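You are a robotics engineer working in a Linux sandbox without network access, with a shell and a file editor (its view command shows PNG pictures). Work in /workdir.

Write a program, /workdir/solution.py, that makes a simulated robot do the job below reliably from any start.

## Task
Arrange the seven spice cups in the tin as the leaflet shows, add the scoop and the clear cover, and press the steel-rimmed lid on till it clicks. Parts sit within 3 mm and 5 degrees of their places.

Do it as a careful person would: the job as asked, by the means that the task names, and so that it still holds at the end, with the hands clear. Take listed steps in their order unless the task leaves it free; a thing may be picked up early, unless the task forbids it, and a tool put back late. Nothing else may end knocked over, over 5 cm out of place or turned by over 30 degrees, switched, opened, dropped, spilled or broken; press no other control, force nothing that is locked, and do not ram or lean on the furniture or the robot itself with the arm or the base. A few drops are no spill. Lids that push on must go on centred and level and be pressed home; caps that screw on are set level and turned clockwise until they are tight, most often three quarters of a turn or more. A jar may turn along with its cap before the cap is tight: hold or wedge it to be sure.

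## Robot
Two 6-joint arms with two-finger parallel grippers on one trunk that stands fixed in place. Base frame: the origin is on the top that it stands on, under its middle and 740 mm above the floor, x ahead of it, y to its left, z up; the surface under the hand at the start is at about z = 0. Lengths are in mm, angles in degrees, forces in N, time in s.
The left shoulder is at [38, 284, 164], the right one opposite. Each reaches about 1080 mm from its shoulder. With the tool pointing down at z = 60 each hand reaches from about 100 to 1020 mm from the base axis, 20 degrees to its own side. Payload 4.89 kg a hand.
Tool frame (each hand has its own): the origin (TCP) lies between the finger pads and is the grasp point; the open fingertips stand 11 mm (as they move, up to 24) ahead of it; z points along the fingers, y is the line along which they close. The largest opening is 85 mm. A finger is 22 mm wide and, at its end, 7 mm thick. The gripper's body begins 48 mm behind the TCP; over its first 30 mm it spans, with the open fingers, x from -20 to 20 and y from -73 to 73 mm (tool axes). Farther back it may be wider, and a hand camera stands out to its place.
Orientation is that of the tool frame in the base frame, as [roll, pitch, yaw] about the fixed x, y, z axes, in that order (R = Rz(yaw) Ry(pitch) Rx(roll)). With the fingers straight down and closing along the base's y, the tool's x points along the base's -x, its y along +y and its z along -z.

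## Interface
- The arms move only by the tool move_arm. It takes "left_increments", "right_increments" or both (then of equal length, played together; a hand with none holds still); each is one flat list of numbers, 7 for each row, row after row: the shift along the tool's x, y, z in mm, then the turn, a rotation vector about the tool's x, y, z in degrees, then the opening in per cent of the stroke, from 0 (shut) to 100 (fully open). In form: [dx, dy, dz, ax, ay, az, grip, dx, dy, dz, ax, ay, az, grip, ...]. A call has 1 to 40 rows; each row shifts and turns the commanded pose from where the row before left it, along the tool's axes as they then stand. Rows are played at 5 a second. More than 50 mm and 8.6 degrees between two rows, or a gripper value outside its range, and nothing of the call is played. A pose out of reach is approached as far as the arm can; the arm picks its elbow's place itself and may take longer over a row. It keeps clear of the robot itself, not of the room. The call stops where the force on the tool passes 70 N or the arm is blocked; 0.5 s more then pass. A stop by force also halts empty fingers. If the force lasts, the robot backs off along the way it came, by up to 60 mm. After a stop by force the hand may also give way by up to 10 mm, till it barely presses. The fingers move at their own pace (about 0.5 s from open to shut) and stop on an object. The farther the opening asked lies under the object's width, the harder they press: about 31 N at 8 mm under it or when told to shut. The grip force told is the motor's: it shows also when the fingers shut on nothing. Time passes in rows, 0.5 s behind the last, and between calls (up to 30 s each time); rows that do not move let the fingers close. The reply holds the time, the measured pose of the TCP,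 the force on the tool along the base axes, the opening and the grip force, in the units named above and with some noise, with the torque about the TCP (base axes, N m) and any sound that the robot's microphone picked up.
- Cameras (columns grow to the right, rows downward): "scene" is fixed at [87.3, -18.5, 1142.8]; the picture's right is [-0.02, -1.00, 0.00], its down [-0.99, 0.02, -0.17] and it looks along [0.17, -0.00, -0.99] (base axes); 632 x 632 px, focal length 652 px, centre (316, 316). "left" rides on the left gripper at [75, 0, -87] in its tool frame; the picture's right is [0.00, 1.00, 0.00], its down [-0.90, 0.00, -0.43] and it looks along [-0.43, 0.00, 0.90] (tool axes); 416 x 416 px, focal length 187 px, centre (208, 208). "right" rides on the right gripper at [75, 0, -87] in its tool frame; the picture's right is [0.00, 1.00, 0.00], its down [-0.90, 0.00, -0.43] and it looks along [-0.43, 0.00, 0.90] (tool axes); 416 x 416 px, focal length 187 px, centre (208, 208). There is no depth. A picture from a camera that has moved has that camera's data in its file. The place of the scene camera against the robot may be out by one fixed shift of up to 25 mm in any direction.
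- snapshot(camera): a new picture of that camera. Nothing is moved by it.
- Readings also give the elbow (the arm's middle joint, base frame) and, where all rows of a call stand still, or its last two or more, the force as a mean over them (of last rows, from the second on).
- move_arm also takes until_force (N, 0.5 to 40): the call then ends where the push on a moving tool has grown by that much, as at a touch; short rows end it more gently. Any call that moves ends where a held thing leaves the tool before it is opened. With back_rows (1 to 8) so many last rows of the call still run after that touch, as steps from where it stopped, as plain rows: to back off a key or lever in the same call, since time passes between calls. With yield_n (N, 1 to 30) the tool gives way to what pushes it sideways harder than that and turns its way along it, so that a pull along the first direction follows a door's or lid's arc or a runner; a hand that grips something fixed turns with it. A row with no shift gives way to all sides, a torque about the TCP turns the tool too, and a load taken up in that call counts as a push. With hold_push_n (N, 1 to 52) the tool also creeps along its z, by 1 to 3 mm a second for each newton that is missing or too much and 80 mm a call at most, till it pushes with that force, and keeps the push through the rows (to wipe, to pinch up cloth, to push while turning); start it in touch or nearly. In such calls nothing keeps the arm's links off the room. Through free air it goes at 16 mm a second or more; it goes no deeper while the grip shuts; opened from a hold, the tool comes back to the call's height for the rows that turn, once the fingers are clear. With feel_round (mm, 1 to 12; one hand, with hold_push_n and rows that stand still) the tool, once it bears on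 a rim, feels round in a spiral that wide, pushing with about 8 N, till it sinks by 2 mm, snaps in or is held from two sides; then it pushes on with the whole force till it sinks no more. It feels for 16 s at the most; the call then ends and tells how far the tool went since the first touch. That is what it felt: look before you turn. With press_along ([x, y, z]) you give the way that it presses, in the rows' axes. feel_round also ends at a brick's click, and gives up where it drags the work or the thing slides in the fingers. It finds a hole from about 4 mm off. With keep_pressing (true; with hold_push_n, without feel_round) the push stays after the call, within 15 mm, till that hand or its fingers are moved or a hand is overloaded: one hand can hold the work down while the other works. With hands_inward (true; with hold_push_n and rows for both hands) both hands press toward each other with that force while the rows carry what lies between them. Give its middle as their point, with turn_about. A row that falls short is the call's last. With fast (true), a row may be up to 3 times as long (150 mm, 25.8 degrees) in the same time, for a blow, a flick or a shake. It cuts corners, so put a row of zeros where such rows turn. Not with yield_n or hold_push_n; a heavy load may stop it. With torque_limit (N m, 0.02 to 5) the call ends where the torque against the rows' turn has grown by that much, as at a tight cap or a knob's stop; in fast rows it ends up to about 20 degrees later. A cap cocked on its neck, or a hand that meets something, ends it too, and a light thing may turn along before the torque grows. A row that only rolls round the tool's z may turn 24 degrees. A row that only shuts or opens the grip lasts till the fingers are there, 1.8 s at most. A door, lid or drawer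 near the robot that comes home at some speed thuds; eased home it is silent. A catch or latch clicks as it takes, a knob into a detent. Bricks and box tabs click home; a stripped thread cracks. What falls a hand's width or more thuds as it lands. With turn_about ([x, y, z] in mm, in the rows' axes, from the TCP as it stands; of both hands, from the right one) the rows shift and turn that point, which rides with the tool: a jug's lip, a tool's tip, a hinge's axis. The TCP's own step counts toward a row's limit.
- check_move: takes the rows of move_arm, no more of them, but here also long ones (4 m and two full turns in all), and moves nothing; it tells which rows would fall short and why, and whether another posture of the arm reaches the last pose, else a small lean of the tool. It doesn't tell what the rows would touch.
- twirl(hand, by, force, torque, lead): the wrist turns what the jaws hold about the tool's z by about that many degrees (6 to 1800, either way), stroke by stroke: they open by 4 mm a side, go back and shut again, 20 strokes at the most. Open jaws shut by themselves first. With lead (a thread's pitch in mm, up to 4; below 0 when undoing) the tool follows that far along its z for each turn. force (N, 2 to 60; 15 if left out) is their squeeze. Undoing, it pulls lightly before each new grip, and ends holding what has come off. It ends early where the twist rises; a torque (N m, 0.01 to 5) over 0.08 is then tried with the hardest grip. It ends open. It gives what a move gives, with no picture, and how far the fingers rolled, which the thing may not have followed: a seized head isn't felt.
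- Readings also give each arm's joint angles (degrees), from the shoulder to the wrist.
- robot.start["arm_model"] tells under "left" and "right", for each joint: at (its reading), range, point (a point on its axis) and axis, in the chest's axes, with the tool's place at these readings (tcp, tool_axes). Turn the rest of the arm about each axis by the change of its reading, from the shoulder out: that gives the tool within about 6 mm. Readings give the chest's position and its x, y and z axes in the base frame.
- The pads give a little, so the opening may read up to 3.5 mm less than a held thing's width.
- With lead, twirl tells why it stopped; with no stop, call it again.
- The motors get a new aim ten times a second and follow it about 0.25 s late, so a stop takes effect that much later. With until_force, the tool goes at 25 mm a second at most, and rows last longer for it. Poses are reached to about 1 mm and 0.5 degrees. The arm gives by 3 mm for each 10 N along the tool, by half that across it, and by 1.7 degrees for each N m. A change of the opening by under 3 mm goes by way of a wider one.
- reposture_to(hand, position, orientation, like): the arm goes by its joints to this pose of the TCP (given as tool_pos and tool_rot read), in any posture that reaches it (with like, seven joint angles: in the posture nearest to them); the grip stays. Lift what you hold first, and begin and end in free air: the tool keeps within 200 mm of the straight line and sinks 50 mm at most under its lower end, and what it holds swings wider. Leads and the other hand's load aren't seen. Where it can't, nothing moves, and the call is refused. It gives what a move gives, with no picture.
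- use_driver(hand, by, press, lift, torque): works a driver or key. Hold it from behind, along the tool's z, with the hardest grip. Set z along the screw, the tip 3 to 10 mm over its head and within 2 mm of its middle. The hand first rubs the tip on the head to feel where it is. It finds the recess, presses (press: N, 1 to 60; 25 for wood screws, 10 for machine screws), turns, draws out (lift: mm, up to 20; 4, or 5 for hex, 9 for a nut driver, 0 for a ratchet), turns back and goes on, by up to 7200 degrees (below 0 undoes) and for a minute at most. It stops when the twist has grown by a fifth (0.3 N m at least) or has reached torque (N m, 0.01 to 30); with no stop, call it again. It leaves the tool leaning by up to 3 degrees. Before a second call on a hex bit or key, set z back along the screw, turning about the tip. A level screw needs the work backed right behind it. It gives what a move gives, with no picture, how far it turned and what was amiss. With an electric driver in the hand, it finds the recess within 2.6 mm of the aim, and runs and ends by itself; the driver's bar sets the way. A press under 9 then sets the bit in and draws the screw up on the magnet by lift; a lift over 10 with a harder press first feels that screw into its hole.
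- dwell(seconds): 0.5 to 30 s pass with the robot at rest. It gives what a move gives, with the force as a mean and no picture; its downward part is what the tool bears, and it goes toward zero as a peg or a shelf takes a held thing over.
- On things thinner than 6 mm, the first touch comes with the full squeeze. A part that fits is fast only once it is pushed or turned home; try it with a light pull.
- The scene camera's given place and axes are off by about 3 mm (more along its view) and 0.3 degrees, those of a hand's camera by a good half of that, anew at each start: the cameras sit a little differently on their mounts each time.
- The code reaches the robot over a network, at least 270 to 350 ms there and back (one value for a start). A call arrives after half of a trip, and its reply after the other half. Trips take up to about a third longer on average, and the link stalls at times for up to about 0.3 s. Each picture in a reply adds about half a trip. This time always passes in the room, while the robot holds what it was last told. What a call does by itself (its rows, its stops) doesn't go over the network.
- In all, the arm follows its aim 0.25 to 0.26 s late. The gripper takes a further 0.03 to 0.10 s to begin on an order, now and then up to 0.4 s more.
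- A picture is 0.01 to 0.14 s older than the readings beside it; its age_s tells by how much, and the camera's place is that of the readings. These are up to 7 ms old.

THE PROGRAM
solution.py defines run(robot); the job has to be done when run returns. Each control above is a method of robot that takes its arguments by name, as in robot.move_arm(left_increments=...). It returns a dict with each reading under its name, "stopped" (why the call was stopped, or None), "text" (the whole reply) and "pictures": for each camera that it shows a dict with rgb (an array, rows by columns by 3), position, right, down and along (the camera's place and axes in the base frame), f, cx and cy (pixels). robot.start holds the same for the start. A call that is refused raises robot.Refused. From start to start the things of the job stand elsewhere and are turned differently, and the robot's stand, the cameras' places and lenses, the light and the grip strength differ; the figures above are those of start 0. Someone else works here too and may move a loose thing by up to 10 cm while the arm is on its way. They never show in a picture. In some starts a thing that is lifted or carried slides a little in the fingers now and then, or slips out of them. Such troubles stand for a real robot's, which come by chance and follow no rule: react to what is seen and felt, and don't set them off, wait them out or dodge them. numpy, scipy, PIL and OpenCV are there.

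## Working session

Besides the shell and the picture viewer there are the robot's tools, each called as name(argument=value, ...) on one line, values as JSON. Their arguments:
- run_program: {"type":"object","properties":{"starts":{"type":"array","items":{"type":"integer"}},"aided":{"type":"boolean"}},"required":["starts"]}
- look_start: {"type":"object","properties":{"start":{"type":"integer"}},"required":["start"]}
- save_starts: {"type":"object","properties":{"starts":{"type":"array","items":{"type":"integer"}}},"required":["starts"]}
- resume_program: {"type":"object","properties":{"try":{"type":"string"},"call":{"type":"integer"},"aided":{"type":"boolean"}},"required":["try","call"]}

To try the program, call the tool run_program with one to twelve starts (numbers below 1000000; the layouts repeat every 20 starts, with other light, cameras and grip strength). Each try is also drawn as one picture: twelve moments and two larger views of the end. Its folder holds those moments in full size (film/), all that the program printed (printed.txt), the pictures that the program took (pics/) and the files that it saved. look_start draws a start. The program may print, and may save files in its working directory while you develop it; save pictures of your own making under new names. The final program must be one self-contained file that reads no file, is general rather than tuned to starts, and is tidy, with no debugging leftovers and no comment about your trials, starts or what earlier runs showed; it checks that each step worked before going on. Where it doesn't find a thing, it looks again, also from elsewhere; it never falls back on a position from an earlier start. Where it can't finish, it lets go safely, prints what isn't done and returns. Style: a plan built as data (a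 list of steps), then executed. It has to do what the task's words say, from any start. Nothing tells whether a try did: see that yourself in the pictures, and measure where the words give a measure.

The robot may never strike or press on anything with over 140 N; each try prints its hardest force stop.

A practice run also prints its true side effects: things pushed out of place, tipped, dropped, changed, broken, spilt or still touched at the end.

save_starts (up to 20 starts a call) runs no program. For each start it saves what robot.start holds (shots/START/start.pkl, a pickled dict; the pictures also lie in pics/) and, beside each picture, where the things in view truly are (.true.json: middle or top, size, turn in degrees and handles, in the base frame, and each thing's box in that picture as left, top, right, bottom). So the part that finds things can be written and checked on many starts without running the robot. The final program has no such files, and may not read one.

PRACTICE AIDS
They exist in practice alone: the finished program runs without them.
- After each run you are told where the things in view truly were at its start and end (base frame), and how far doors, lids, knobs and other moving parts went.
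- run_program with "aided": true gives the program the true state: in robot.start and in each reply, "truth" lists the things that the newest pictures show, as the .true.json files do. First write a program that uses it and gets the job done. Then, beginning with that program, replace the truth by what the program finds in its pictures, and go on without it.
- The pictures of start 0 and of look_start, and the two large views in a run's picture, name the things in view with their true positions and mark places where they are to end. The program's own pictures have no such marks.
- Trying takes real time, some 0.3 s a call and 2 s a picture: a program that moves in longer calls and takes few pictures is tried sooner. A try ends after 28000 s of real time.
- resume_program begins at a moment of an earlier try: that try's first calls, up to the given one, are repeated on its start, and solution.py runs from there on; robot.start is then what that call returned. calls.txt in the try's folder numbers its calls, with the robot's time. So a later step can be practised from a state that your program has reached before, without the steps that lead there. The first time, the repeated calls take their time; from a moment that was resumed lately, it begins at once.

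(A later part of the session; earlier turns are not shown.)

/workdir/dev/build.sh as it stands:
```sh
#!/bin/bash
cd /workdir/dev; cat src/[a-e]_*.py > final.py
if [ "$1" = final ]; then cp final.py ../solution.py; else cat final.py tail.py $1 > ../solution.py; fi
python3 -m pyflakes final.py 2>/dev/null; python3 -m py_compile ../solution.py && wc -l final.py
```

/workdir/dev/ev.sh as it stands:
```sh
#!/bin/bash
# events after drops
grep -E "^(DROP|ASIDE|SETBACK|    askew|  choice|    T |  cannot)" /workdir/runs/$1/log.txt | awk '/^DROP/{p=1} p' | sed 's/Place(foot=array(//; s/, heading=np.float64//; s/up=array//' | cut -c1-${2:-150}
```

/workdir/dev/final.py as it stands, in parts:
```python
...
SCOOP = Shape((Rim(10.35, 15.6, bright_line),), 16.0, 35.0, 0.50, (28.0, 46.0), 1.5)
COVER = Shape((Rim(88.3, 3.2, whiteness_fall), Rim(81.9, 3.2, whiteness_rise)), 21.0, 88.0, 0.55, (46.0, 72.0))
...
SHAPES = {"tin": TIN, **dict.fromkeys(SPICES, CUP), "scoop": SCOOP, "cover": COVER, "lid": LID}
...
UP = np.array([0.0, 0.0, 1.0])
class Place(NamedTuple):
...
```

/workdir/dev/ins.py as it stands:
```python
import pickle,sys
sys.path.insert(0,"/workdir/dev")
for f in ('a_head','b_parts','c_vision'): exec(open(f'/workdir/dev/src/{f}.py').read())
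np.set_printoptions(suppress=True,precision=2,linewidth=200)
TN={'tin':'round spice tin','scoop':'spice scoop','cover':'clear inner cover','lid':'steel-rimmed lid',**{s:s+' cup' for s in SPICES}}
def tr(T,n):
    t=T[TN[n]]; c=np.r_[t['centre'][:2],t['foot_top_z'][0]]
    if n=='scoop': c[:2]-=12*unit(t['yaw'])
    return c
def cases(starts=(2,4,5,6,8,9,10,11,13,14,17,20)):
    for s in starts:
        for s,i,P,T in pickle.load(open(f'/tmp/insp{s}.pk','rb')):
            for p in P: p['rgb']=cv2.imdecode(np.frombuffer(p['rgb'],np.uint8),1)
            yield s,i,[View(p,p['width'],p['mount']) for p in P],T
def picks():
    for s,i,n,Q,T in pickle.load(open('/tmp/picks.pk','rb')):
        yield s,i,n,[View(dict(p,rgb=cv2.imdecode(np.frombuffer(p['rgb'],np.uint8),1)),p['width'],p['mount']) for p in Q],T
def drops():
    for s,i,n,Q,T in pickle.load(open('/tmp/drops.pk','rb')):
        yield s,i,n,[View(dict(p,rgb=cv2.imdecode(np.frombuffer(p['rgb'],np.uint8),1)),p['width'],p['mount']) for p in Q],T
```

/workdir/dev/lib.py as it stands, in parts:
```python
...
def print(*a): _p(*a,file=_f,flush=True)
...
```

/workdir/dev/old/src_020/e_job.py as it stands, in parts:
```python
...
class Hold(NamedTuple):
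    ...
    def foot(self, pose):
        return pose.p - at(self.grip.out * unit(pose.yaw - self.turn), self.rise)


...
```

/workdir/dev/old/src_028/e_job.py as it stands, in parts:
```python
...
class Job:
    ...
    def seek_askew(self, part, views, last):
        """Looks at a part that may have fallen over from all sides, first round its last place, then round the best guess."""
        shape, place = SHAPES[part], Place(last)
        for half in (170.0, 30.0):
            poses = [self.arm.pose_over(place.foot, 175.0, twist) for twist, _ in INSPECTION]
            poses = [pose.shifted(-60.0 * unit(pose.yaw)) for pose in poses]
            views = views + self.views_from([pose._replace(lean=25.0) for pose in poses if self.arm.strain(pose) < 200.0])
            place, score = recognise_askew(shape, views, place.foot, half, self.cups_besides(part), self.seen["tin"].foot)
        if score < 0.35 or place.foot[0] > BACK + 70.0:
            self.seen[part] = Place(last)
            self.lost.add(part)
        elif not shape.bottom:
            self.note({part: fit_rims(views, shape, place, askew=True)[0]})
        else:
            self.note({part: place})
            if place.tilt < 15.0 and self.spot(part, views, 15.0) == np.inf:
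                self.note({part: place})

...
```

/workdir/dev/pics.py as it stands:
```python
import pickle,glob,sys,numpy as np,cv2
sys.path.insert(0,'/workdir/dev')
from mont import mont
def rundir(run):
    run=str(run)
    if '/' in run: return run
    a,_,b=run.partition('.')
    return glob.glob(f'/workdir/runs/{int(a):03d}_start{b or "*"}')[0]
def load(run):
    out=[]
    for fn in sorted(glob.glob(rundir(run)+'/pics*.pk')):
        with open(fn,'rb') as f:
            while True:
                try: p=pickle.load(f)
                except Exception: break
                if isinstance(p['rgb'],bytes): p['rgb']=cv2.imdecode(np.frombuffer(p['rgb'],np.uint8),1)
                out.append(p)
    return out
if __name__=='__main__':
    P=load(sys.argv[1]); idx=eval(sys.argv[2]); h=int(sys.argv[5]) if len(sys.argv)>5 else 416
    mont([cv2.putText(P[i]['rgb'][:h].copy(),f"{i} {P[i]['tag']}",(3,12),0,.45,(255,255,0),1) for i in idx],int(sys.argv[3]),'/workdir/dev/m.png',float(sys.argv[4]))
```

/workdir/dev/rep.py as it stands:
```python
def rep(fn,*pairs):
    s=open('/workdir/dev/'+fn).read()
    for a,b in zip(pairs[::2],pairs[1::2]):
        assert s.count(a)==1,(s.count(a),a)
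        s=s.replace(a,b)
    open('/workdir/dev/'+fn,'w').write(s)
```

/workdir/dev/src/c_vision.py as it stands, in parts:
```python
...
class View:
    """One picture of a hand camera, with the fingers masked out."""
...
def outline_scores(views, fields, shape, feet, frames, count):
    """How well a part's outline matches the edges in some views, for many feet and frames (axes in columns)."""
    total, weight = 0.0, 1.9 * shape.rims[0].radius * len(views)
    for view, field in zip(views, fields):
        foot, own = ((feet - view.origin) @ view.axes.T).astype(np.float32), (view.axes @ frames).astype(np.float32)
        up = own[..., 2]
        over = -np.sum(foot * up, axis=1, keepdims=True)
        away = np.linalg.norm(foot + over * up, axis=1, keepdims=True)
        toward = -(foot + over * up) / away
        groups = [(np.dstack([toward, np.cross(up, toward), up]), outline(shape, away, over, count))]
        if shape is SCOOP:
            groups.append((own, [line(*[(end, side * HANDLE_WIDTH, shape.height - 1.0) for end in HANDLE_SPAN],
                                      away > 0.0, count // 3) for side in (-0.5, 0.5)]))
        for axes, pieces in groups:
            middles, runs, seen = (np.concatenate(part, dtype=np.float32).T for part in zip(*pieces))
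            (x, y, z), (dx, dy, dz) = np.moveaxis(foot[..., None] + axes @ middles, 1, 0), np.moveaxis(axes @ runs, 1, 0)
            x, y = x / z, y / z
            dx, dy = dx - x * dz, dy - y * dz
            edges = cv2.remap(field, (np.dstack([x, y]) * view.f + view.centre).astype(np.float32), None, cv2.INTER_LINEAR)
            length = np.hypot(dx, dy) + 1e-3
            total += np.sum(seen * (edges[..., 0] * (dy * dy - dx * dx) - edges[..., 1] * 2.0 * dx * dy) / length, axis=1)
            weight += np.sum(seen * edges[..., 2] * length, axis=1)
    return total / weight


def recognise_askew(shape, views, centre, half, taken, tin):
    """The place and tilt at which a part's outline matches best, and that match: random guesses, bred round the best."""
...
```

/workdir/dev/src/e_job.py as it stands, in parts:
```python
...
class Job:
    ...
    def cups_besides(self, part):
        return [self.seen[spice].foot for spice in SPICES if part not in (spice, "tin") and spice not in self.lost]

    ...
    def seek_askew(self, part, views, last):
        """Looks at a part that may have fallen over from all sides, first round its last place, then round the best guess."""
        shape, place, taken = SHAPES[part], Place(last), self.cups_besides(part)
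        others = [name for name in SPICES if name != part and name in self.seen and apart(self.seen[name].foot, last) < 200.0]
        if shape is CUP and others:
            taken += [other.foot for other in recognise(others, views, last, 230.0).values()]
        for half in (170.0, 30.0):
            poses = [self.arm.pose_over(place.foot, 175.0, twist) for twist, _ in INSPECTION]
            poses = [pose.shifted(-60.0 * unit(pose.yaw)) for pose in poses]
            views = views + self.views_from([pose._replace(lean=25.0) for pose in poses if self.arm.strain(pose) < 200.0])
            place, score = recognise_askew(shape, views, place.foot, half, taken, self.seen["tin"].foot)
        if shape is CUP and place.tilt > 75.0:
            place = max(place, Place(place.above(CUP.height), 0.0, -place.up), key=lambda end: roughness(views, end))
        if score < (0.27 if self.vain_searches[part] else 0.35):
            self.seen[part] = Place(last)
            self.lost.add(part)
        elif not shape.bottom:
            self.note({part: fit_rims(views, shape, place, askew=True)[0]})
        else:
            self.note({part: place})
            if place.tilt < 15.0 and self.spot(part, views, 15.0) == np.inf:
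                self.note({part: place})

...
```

```bash
cd /workdir/runs; for d in */; do if [ -f $d/printed.txt ] && ! grep -q DROP $d/solution.py 2>/dev/null; then n=$(grep -c . $d/printed.txt); s=$(grep -h -E "no longer|slip|left the|leaves" $d/printed.txt | cut -c1-60 | tr '\n' '|'); e=$(tail -1 $d/printed.txt | cut -c1-40); echo "$d $e :: $s"; fi; done | tail -90
```

```text
020_start17/ The tin is filled and its lid has clicke :: 
020_start2/ The tin is filled and its lid has clicke :: lid: stopped in row 6 (left hand): the held thing left the t|
020_start20/ The tin is filled and its lid has clicke :: 
020_start4/ The tin is filled and its lid has clicke :: 
020_start5/ The tin is filled and its lid has clicke :: 
020_start6/ The tin is filled and its lid has clicke :: 
020_start8/ Not done: fennel, chilli, mustard seed,  :: 
020_start9/ Not done: scoop, cover, lid :: 
021_start20/ up 738.8 [340.3, -101.2, 81.5] 11.4 [0.3 :: 
022_start20/ w13 745.8 [339.9, -101.1, 58.6] 13.1 0.0 :: 
023_start0/ side (10, 12) [ 0.5 11.4] w 12.0 moved [ :: 
024_start0/ (90, 270) 16 [ 6.5  0.7 15.   7.2 -0.7 1 :: 
026_start1/ The tin is filled and its lid has clicke :: 
026_start11/ The tin is filled and its lid has clicke :: 
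026_start14/ The tin is filled and its lid has clicke :: 
026_start16/ Not done: salt, scoop, cover, lid :: 
026_start17/ The tin is filled and its lid has clicke :: 
026_start2/ The tin is filled and its lid has clicke :: salt: stopped in row 2 (right hand): the held thing left the|cumin: stopped in row 6 (right hand): the held thing left th|cover: stopped in row 8 (right hand): the held thing left th|cover: stopped in row 5 (right hand): the held thing left th|
026_start20/ The tin is filled and its lid has clicke :: 
026_start3/ The tin is filled and its lid has clicke :: 
026_start4/ The tin is filled and its lid has clicke :: 
026_start5/ The tin is filled and its lid has clicke :: 
026_start8/ The tin is filled and its lid has clicke :: 
026_start9/ The tin is filled and its lid has clicke :: 
028_start11/ The tin is filled and its lid has clicke :: 
028_start16/ The tin is filled and its lid has clicke :: 
028_start2/ The tin is filled and its lid has clicke :: sesame: stopped in row 1 (right hand): the held thing left t|sesame: stopped in row 1 (left hand): the held thing left th|cover: stopped in row 1 (left hand): the held thing left the|
028_start21/ The tin is filled and its lid has clicke :: 
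028_start23/ The tin is filled and its lid has clicke :: 
028_start24/ The tin is filled and its lid has clicke :: 
028_start26/ The tin is filled and its lid has clicke :: 
028_start28/ The tin is filled and its lid has clicke :: 
028_start30/ The tin is filled and its lid has clicke :: 
028_start32/ The tin is filled and its lid has clicke :: 
028_start33/ The tin is filled and its lid has clicke :: 
028_start9/ The tin is filled and its lid has clicke :: 
029_start16/ scoop: neither hand can take the scoop :: scoop: stopped in row 9 (right hand): the held thing left th|
029_start2/ aside failed the fingers met something o :: 
029_start26/ RES r salt moved [ 0.1 -1.2] scoop [-0.4 :: 
029_start28/ aside failed the fingers met something o :: 
029_start32/ RES r salt moved [ 0.8 -4.2] scoop [ 1.3 :: 
029_start33/ RES r salt moved [ 0.1 -0.1] scoop [-0.  :: 
030_start32/ aside scoop :: 
030_start33/ failed the fingers met something on the  :: 
031_start32/ ((14.0,), 2.5) [ 0.3 -2.7](-3) w14.0 sc[ :: 
031_start33/ ((14.0,), 2.5)  :: 
032_start16/ aside scoop :: salt: it is no longer in the fingers|
032_start2/ RES l salt moved [-1.1 -0.9] scoop [-0.9 :: 
032_start26/ RES r salt moved [ 0.5 -0.2] scoop [ 0.2 :: aside failed it is no longer in the fingers|
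032_start28/ RES l salt moved [ 0.  -0.4] scoop [-0.8 :: 
032_start32/ RES r salt moved [-0.2  0.1] scoop [ 1.2 :: 
032_start33/ RES r salt moved [-0.1 -0.1] scoop [-1.7 :: 
033_start26/ 6.6 5.0:w6.6/f4.9/1.50s 6.6 z 14.0 :: 
033_start33/ 6.5 5.0:w6.5/f3.8/1.50s 6.5 z 14.0 :: 
034_start26/  - the fingers did not close on it :: 
034_start29/  - the fingers did not close on it :: 
034_start32/  - the fingers met something on the way  ::  - stopped in row 1 (right hand): the held thing left the to|
034_start33/  - the fingers met something on the way  :: 
034_start36/  - neither hand can take the scoop :: 
034_start42/  - the fingers met something on the way  :: 
035_start0/ aside scoop :: 
035_start1/ aside scoop :: 
035_start2/ aside scoop :: 
035_start3/ aside scoop :: 
035_start4/ aside scoop :: 
035_start5/ aside scoop :: 
035_start6/ aside scoop :: 
035_start7/ aside scoop :: 
035_start8/ aside scoop :: 
035_start9/ aside scoop :: 
036_start110/ The tin is filled and its lid has clicke :: 
036_start111/ The tin is filled and its lid has clicke :: 
036_start112/ The tin is filled and its lid has clicke :: sesame: stopped in row 6 (left hand): the held thing left th|sesame: stopped in row 11 (left hand): the held thing left t|
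036_start113/ The tin is filled and its lid has clicke :: 
036_start114/ The tin is filled and its lid has clicke :: 
036_start115/ The tin is filled and its lid has clicke :: 
036_start116/ The tin is filled and its lid has clicke :: 
036_start117/ The tin is filled and its lid has clicke :: 
036_start118/ The tin is filled and its lid has clicke :: 
036_start119/ The tin is filled and its lid has clicke :: 
040_start120/ The tin is filled and its lid has clicke :: 
040_start121/ The tin is filled and its lid has clicke :: cover: stopped in row 5 (right hand): the held thing left th|
040_start122/ The tin is filled and its lid has clicke :: 
040_start123/ The tin is filled and its lid has clicke :: 
040_start124/ The tin is filled and its lid has clicke :: scoop: stopped in row 6 (left hand): the held thing left the|
040_start125/ The tin is filled and its lid has clicke :: 
040_start126/ The tin is filled and its lid has clicke :: 
040_start127/ The tin is filled and its lid has clicke :: 
040_start128/ The tin is filled and its lid has clicke :: 
040_start129/ The tin is filled and its lid has clicke :: 
```

```bash
cd /workdir/runs; for d in 034_* 035_* 037_* 038_* 039_* 041_*; do [ -f $d/log.txt ] && awk -v d=$d '/^DROP/{part=$2; w=1; togo=$3 " " $4} w&&/^    T /&&index($0,part){print d, togo, $0; w=0}' $d/log.txt; done | cut -c1-120; cat /workdir/dev/x_dropdata.py | head -40
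```

```text
037_start100 108      T spice scoop [432.0, -8.0, 8.0] -144.0 0
037_start101 76      T cumin cup [384.0, 51.0, 33.0] -8.0 90
037_start101 45      T fennel cup [416.0, 117.0, 40.0] 148.0 72
037_start101 seed 99     T mustard seed cup [480.0, 81.0, 34.0] 13.0 64
037_start102 199      T spice scoop [475.0, 223.0, 12.0] 88.0 0
037_start103 87      T fennel cup [381.0, 111.0, 30.0] -32.0 16
037_start103 99      T spice scoop [267.0, 69.0, 8.0] 176.0 0
037_start104 53      T cumin cup [334.0, -38.0, 93.0] 11.0 0
037_start104 25      T turmeric cup [370.0, -178.0, 38.0] 146.0 70
037_start105 40      T salt cup [399.0, 62.0, 25.0] 75.0 0
037_start105 82      T sesame cup [336.0, 75.0, 33.0] 54.0 87
037_start105 45      T cumin cup [349.0, 86.0, 25.0] -128.0 0
037_start105 196      T spice scoop [115.0, 162.0, 8.0] 121.0 0
037_start106 37      T cumin cup [261.0, -37.0, 25.0] -171.0 0
037_start106 192      T spice scoop [475.0, -69.0, 8.0] 87.0 180
037_start107 113      T sesame cup [260.0, -6.0, 29.0] -139.0 90
037_start108 71      T salt cup [424.0, 7.0, 38.0] 88.0 57
037_start108 71      T fennel cup [371.0, 70.0, 33.0] 15.0 5
037_start108 41      T chilli cup [462.0, -29.0, 33.0] 27.0 90
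037_start109 63      T cumin cup [296.0, 2.0, 25.0] 172.0 0
037_start109 58      T turmeric cup [257.0, -88.0, 67.0] 141.0 0
037_start109 129      T spice scoop [383.0, 68.0, 8.0] 172.0 0
038_start101 35      T cumin cup [365.0, 54.0, 25.0] 16.0 0
038_start101 seed 42     T mustard seed cup [428.0, 4.0, 67.0] -23.0 0
038_start101 30      T turmeric cup [366.0, -40.0, 67.0] 129.0 0
038_start102 39      T sesame cup [316.0, 10.0, 25.0] -38.0 0
038_start104 29      T cumin cup [337.0, -72.0, 25.0] -20.0 0
038_start104 46      T chilli cup [447.0, -23.0, 34.0] 69.0 59
038_start104 seed 21     T mustard seed cup [419.0, -146.0, 33.0] 162.0 90
038_start105 20      T sesame cup [314.0, 35.0, 25.0] 100.0 0
038_start105 27      T fennel cup [379.0, 98.0, 25.0] 167.0 0
038_start105 seed 47     T mustard seed cup [428.0, 55.0, 67.0] 41.0 0
038_start107 46      T sesame cup [303.0, -105.0, 25.0] -163.0 0
038_start107 45      T cumin cup [340.0, -73.0, 25.0] 8.0 0
038_start107 seed 20     T mustard seed cup [412.0, -155.0, 25.0] -12.0 0
038_start108 30      T cumin cup [366.0, -5.0, 37.0] 25.0 67
039_start100 30      T cumin cup [293.0, -47.0, 25.0] 16.0 0
039_start100 33      T turmeric cup [327.0, -144.0, 62.0] 141.0 22
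039_start103 38      T fennel cup [398.0, 113.0, 38.0] -5.0 73
039_start104 29      T cumin cup [248.0, -74.0, 25.0] -4.0 0
039_start104 46      T chilli cup [388.0, -54.0, 29.0] 121.0 90
039_start104 37      T turmeric cup [233.0, -160.0, 67.0] 42.0 0
039_start106 22      T sesame cup [219.0, -95.0, 33.0] 95.0 90
039_start108 30      T cumin cup [375.0, -12.0, 33.0] 44.0 90
039_start109 32      T cumin cup [275.0, -1.0, 25.0] 173.0 0
039_start109 30      T turmeric cup [295.0, -110.0, 61.0] 131.0 26
041_start103 86      T fennel cup [380.0, 112.0, 29.0] -22.0 22
041_start103 99      T spice scoop [259.0, 65.0, 8.0] -138.0 90
041_start111 71      T salt cup [370.0, 15.0, 33.0] 140.0 90
041_start112 54      T sesame cup [270.0, 13.0, 67.0] -161.0 0
041_start112 70      T cumin cup [282.0, 134.0, 34.0] -179.0 65
041_start112 49      T fennel cup [447.0, 77.0, 29.0] -26.0 90
041_start112 51      T chilli cup [398.0, 48.0, 33.0] 95.0 40
041_start112 58      T turmeric cup [254.0, 5.0, 67.0] 128.0 0
041_start114 73      T fennel cup [388.0, 129.0, 34.0] 106.0 0
041_start114 76      T turmeric cup [325.0, -105.0, 21.0] 6.0 0
041_start114 30      T spice scoop [392.0, -3.0, 36.0] -81.0 38
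041_start116 84      T salt cup [352.0, 98.0, 33.0] 145.0 90
041_start116 69      T chilli cup [462.0, 105.0, 29.0] -48.0 90
041_start116 28      T spice scoop [318.0, 91.0, 40.0] -100.0 10
041_start118 83      T chilli cup [372.0, 10.0, 29.0] 91.0 20
041_start118 108      T turmeric cup [159.0, -132.0, 29.0] 111.0 90
041_start118 188      T spice scoop [373.0, -30.0, 8.0] -64.0 90
041_start118 79      T clear inner cover [299.0, -173.0, 83.0] 69.0 0

# ======== test: drop things on the way, look, go on
def run(robot):
    rng=np.random.default_rng(int(abs(robot.start['right_tool_pos'][0]*977+robot.start['left_tool_pos'][1]*131)))
    job=Job(robot); job.get_acquainted(); job.inspect()
    def drop(step,lo,hi):
        part=step.part; _S['part']=part
        ch=job.choose(part,step.grip,job.goal(step),job.phase+np.array(step.headings),False)
        if not ch: return
        if not job.arm.calibrated: job.inspect()
        hold,ph,sh=ch; job.pick(hold,ph); arm=job.arm; target=hold.pose(job.goal(step),sh)
        if hi==0:
            job.carry(hold,target); job.seat(hold,target); job.let_go(); return
        got=[]; f=arm.follow
        arm.rise(CARRY_FOOT+hold.rise)
        arm.follow=lambda poses,step=45.: got.append(poses) if len(poses)==12 else None
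        job.carry(hold,target); del arm.follow
        way=[arm.pose]+got[0]; togo=rng.uniform(lo,hi)
        L=np.cumsum([0]+[apart(hold.place(a).foot,hold.place(b).foot) for a,b in zip(way,way[1:])]); s=max(1,L[-1]-togo); k=int(np.searchsorted(L,s)); u=(s-L[k-1])/(L[k]-L[k-1])
        mid=Pose(way[k-1].p+u*(way[k].p-way[k-1].p),way[k-1].yaw+u*wrap(way[k].yaw-way[k-1].yaw),way[k].lean)
        arm.follow(way[1:k]+[mid]); arm.grip(hold.grip.opening+5); job.load=None; job.seen[part]=hold.place(mid); arm.rise(TRAVEL_Z+20)
        foot=job.seen[part].foot; _S['part']='DROP '+part
        job.views_from([arm.pose_over(np.minimum(foot[:2],(470,9999)),230.,tw) for tw in (-100.,0.,100.)])
        t=_S['truth'][_TN[part]]; tin=_S['truth'][_TN['tin']]['centre']
        msg=f"DROP {part} at {apart(foot,job.seen['tin'].foot):.0f} -> d {apart(t['centre'],tin):.0f} moved {apart(t['centre'],foot):.0f} z {t['centre'][2]} tilt {t['tilt']}"; print(msg); _log(msg)
        job.seen[part]=Place(at(t['centre'],4)); job.note({'tin':Place(at(tin,0))})
    for step in PLAN:
        try:
            if SHAPES[step.part] is CUP: drop(step,*((0,0) if rng.random()<.45 else (15,90) if step.part!='salt' else (40,150)))
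            elif step.part=='scoop': drop(step,0,250)
            elif step.part=='cover': drop(step,20,170) if rng.random()<.5 else None
            else: drop(step,20,180)
        except Setback as e:
            print(step.part,e); job.recover()
```

```bash
cd /workdir/dev; ./ev.sh 041_start116 170 | sed -n 58,110p; cat ask2.py | head -60
```

```text
SETBACK it is no longer in the fingers
    T spice scoop [290.0, 271.0, 12.0] 29.0 180
    askew 7 170.0 score 0.51 tilt 25 14 [276.8 264.7   1.6] | spice scoop [-9.9 -5.5 -3.1] 180 51s
    askew 11 30.0 score 0.53 tilt 16 2 [277.7 265.4   2.8] | spice scoop [-10.1  -5.6  -1.5] 180 14s
ASIDE scoop [277.7, 265.4,   2.8]), heading=29.56006394427192, ([0.3, 0. , 1. ]))
  choice right [ 0.   0.   0.   1.5 60. ]
    T spice scoop [222.0, 328.0, 12.0] 88.0 180
  cannot right Pose(p=array([197.6, 369.8, 175. ]), yaw=np.float64(-67.11947855283469), lean=25.0)
    askew 6 170.0 score 0.56 tilt 14 80 [221.9 313.3   2.5] | spice scoop [  0.3 -12.9  -1.7] 180 34s
  cannot right Pose(p=array([198.7, 368.6, 175. ]), yaw=np.float64(-67.22724731942324), lean=25.0)
    askew 9 30.0 score 0.54 tilt 19 53 [220.3 313.3   2.7] | spice scoop [ -0.1 -12.6  -1.7] 180 13s
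ASIDE scoop [220.3, 313.3,   2.7]), heading=86.78446846878401, ([0.2, 0.3, 0.9]))
  choice right [  0.    0.    0.  143.2  60. ]
    T spice scoop [232.0, 315.0, 12.0] 4.0 180
  cannot right Pose(p=array([197.7, 369.9, 175. ]), yaw=np.float64(-67.12136917078195), lean=25.0)
    askew 6 170.0 score 0.58 tilt 14 6 [218.3 314.6   1.7] | spice scoop [-11.7  -0.2  -2.6] 180 35s
  cannot right Pose(p=array([194.8, 369.8, 175. ]), yaw=np.float64(-66.9253337815149), lean=25.0)
    askew 9 30.0 score 0.56 tilt 19 -7 [217.2 315.3   2.4] | spice scoop [-12.2  -0.   -2.1] 180 12s
ASIDE scoop [217.2, 315.3,   2.4]), heading=3.469772273567485, ([ 0.3, -0. ,  0.9]))
  choice right [ 0.   0.   0.  -7.1 60. ]
    T spice scoop [226.0, 327.0, 12.0] 73.0 180
  cannot right Pose(p=array([197.6, 369.7, 175. ]), yaw=np.float64(-67.11949153430855), lean=25.0)
    askew 6 170.0 score 0.54 tilt 15 43 [221.5 313.4   2.5] | spice scoop [ -3.  -12.1  -1.8] 180 53s
  cannot right Pose(p=array([198.2, 368.8, 175. ]), yaw=np.float64(-67.18695434671123), lean=25.0)
    askew 9 30.0 score 0.53 tilt 18 56 [221.5 312.8   0.9] | spice scoop [ -3.1 -12.1  -3.5] 180 14s
ASIDE scoop [221.5, 312.8,   0.9]), heading=72.56680707253764, ([0.2, 0.3, 1. ]))
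  choice right [  0.    0.    0.  145.5  60. ]
    T spice scoop [233.0, 313.0, 12.0] -12.0 180
  cannot right Pose(p=array([197.6, 369.8, 175. ]), yaw=np.float64(-67.11831011987033), lean=25.0)
    askew 6 170.0 score 0.56 tilt 16 16 [217.5 314.7   3. ] | spice scoop [-13.3   2.3  -1.3] 180 44s
  cannot right Pose(p=array([194. , 369.9, 175. ]), yaw=np.float64(-66.86860084751292), lean=25.0)
    askew 9 30.0 score 0.54 tilt 18 1 [217.5 315.3   4. ] | spice scoop [-13.1   2.4  -0.4] 180 11s
ASIDE scoop [217.5, 315.3,   4. ]), heading=-12.062585859184725, ([0.3, 0. , 1. ]))
  choice right [  0.  180.    0.  181.1 240. ]
    T spice scoop [230.0, 329.0, 12.0] 50.0 180
  cannot right Pose(p=array([197.6, 369.8, 175. ]), yaw=np.float64(-67.1192234488162), lean=25.0)
    askew 6 170.0 score 0.55 tilt 9 42 [220.6 318.8   2.2] | spice scoop [-8.5 -9.3 -2. ] 180 36s
  cannot right Pose(p=array([197.1, 374. , 175. ]), yaw=np.float64(-66.96805233044856), lean=25.0)
    askew 9 30.0 score 0.54 tilt 15 31 [219.6 318.1   1.6] | spice scoop [-8.5 -9.8 -2.6] 180 12s
ASIDE scoop [219.6, 318.1,   1.6]), heading=50.996878477543156, ([0.2, 0.1, 1. ]))
  choice right [ 0.   0.   0.  30.9 60. ]
    T spice scoop [225.0, 328.0, 12.0] 79.0 180
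  cannot right Pose(p=array([197.7, 369.8, 175. ]), yaw=np.float64(-67.1230024787186), lean=25.0)
    askew 6 170.0 score 0.55 tilt 5 57 [223.3 315.5   2.7] | spice scoop [ -1.3 -11.9  -1.3] 180 35s
  cannot right Pose(p=array([200.1, 370.9, 175. ]), yaw=np.float64(-67.258320666176), lean=25.0)
    askew 9 30.0 score 0.53 tilt 18 43 [221.1 313.8   2.7] | spice scoop [ -2.1 -12.5  -1.7] 180 11s
ASIDE scoop [221.1, 313.8,   2.7]), heading=76.67118539467695, ([0.2, 0.2, 0.9]))
  choice right [  0.    0.    0.  133.4  60. ]
    T spice scoop [233.0, 316.0, 12.0] 5.0 180
  cannot right Pose(p=array([197.7, 369.9, 175. ]), yaw=np.float64(-67.12132660487728), lean=25.0)
    askew 6 170.0 score 0.58 tilt 14 11 [219.2 315.2   2.7] | spice scoop [-11.9  -0.5  -1.6] 180 36s
  cannot right Pose(p=array([195.7, 370.4, 175. ]), yaw=np.float64(-66.97321933817825), lean=25.0)
    askew 9 30.0 score 0.56 tilt 17 28 [219.2 313.8   2.5] | spice scoop [-11.8  -1.2  -1.9] 180 12s
exec(open('/workdir/dev/ins.py').read())
import time
par=int(sys.argv[1]); kinds=sys.argv[2]
for k,(s,i,n,V,T) in enumerate(drops()):
    sh=SHAPES[n]; t=T[TN[n]]; c=np.array(t['centre'])
    if k%2!=par or {CUP:'c',SCOOP:'s'}.get(sh,'l') not in kinds: continue
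    taken=[np.array(T[TN[m]]['centre'])-21*UP for m in SPICES if m!=n and TN[m] in T] if sh.bottom else []
    centre=np.mean([v.origin for v in V],0)
    t0=time.time(); p,sc=recognise_askew(sh,V,centre,180,taken); cen=p.above(sh.height/2); d=np.linalg.norm(cen-c)
    bad=abs(d-(12 if sh is SCOOP else 0))>6
    if bad or sh is SCOOP: print(k,n[:5],'t',t['tilt'],'|',round(p.tilt),(cen-c).round(1),round(sc,2),'off',round(apart(c,centre)),'BAD' if bad else '',f'{time.time()-t0:.0f}s',flush=True)
    else: print(f'{k}:{round(p.tilt)-t["tilt"]}/{sc:.2f}',end=' ',file=sys.stderr)
```

```bash
cd /workdir/dev; python3 - <<'E'
from rep import rep
rep('src/c_vision.py', """            x, y = x / z, y / z
""", """            x, y = np.array([x, y]) / np.maximum(z, 1.0)
""")
rep('src/e_job.py', """        shape, place, taken = SHAPES[part], Place(last), self.cups_besides(part)
""", """        shape, place = SHAPES[part], Place(last)
        taken = [other.foot for name, other in self.seen.items() if name not in (part, "tin", "scoop", *self.lost, *self.closed)]
""")
E
./build.sh final; diff -r src old/src_040
cat > chk114.py <<'E'
exec(open('/workdir/dev/final.py').read())
from pics import load
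import warnings; warnings.simplefilter('error')
P=load('41.114')
def V(idx): return [View(P[i],P[i]['width'],P[i]['mount']) for i in idx]
tin=np.array([401.,-1,0])
T=P[300]['truth']
cups=[np.array(t['centre'])-21*UP for n,t in T.items() if n.endswith('cup')]
lid=np.array([511.,-243,4]); cover=np.array([302.8,-246.4,4.4])
for taken in (cups,cups+[lid]):
    p,s=recognise_askew(COVER,V(range(293,299)),cover,170.,taken,tin); print('cover',p.foot.round(),round(p.tilt),round(s,2))
    p,s=recognise_askew(COVER,V(range(293,301)),p.foot,30.,taken,tin); print('cover',p.foot.round(),round(p.tilt),round(s,2))
p,s=recognise_askew(SCOOP,V(range(122,129)),np.array([329.8,-144.7,4.8]),170.,cups+[lid,cover],tin); print('scoop',p.foot.round(),round(p.tilt),round(s,2))
E
time python3 chk114.py
```

```text
1246 final.py
diff -r src/c_vision.py old/src_040/c_vision.py
253c253
<             x, y = np.array([x, y]) / np.maximum(z, 1.0)
---
>             x, y = x / z, y / z
diff -r src/e_job.py old/src_040/e_job.py
359,360c359
<         shape, place = SHAPES[part], Place(last)
<         taken = [other.foot for name, other in self.seen.items() if name not in (part, "tin", "scoop", *self.lost, *self.closed)]
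---
>         shape, place, taken = SHAPES[part], Place(last), self.cups_besides(part)
cover [ 486. -230.   54.] 39 0.34
cover [ 498. -235.   27.] 12 0.45
cover [ 484. -233.   52.] 34 0.33
cover [ 490. -232.   51.] 32 0.34
scoop [ 459. -141.   11.] 98 0.38
real	0m46.130s
user	0m46.675s
sys	0m2.256s
```

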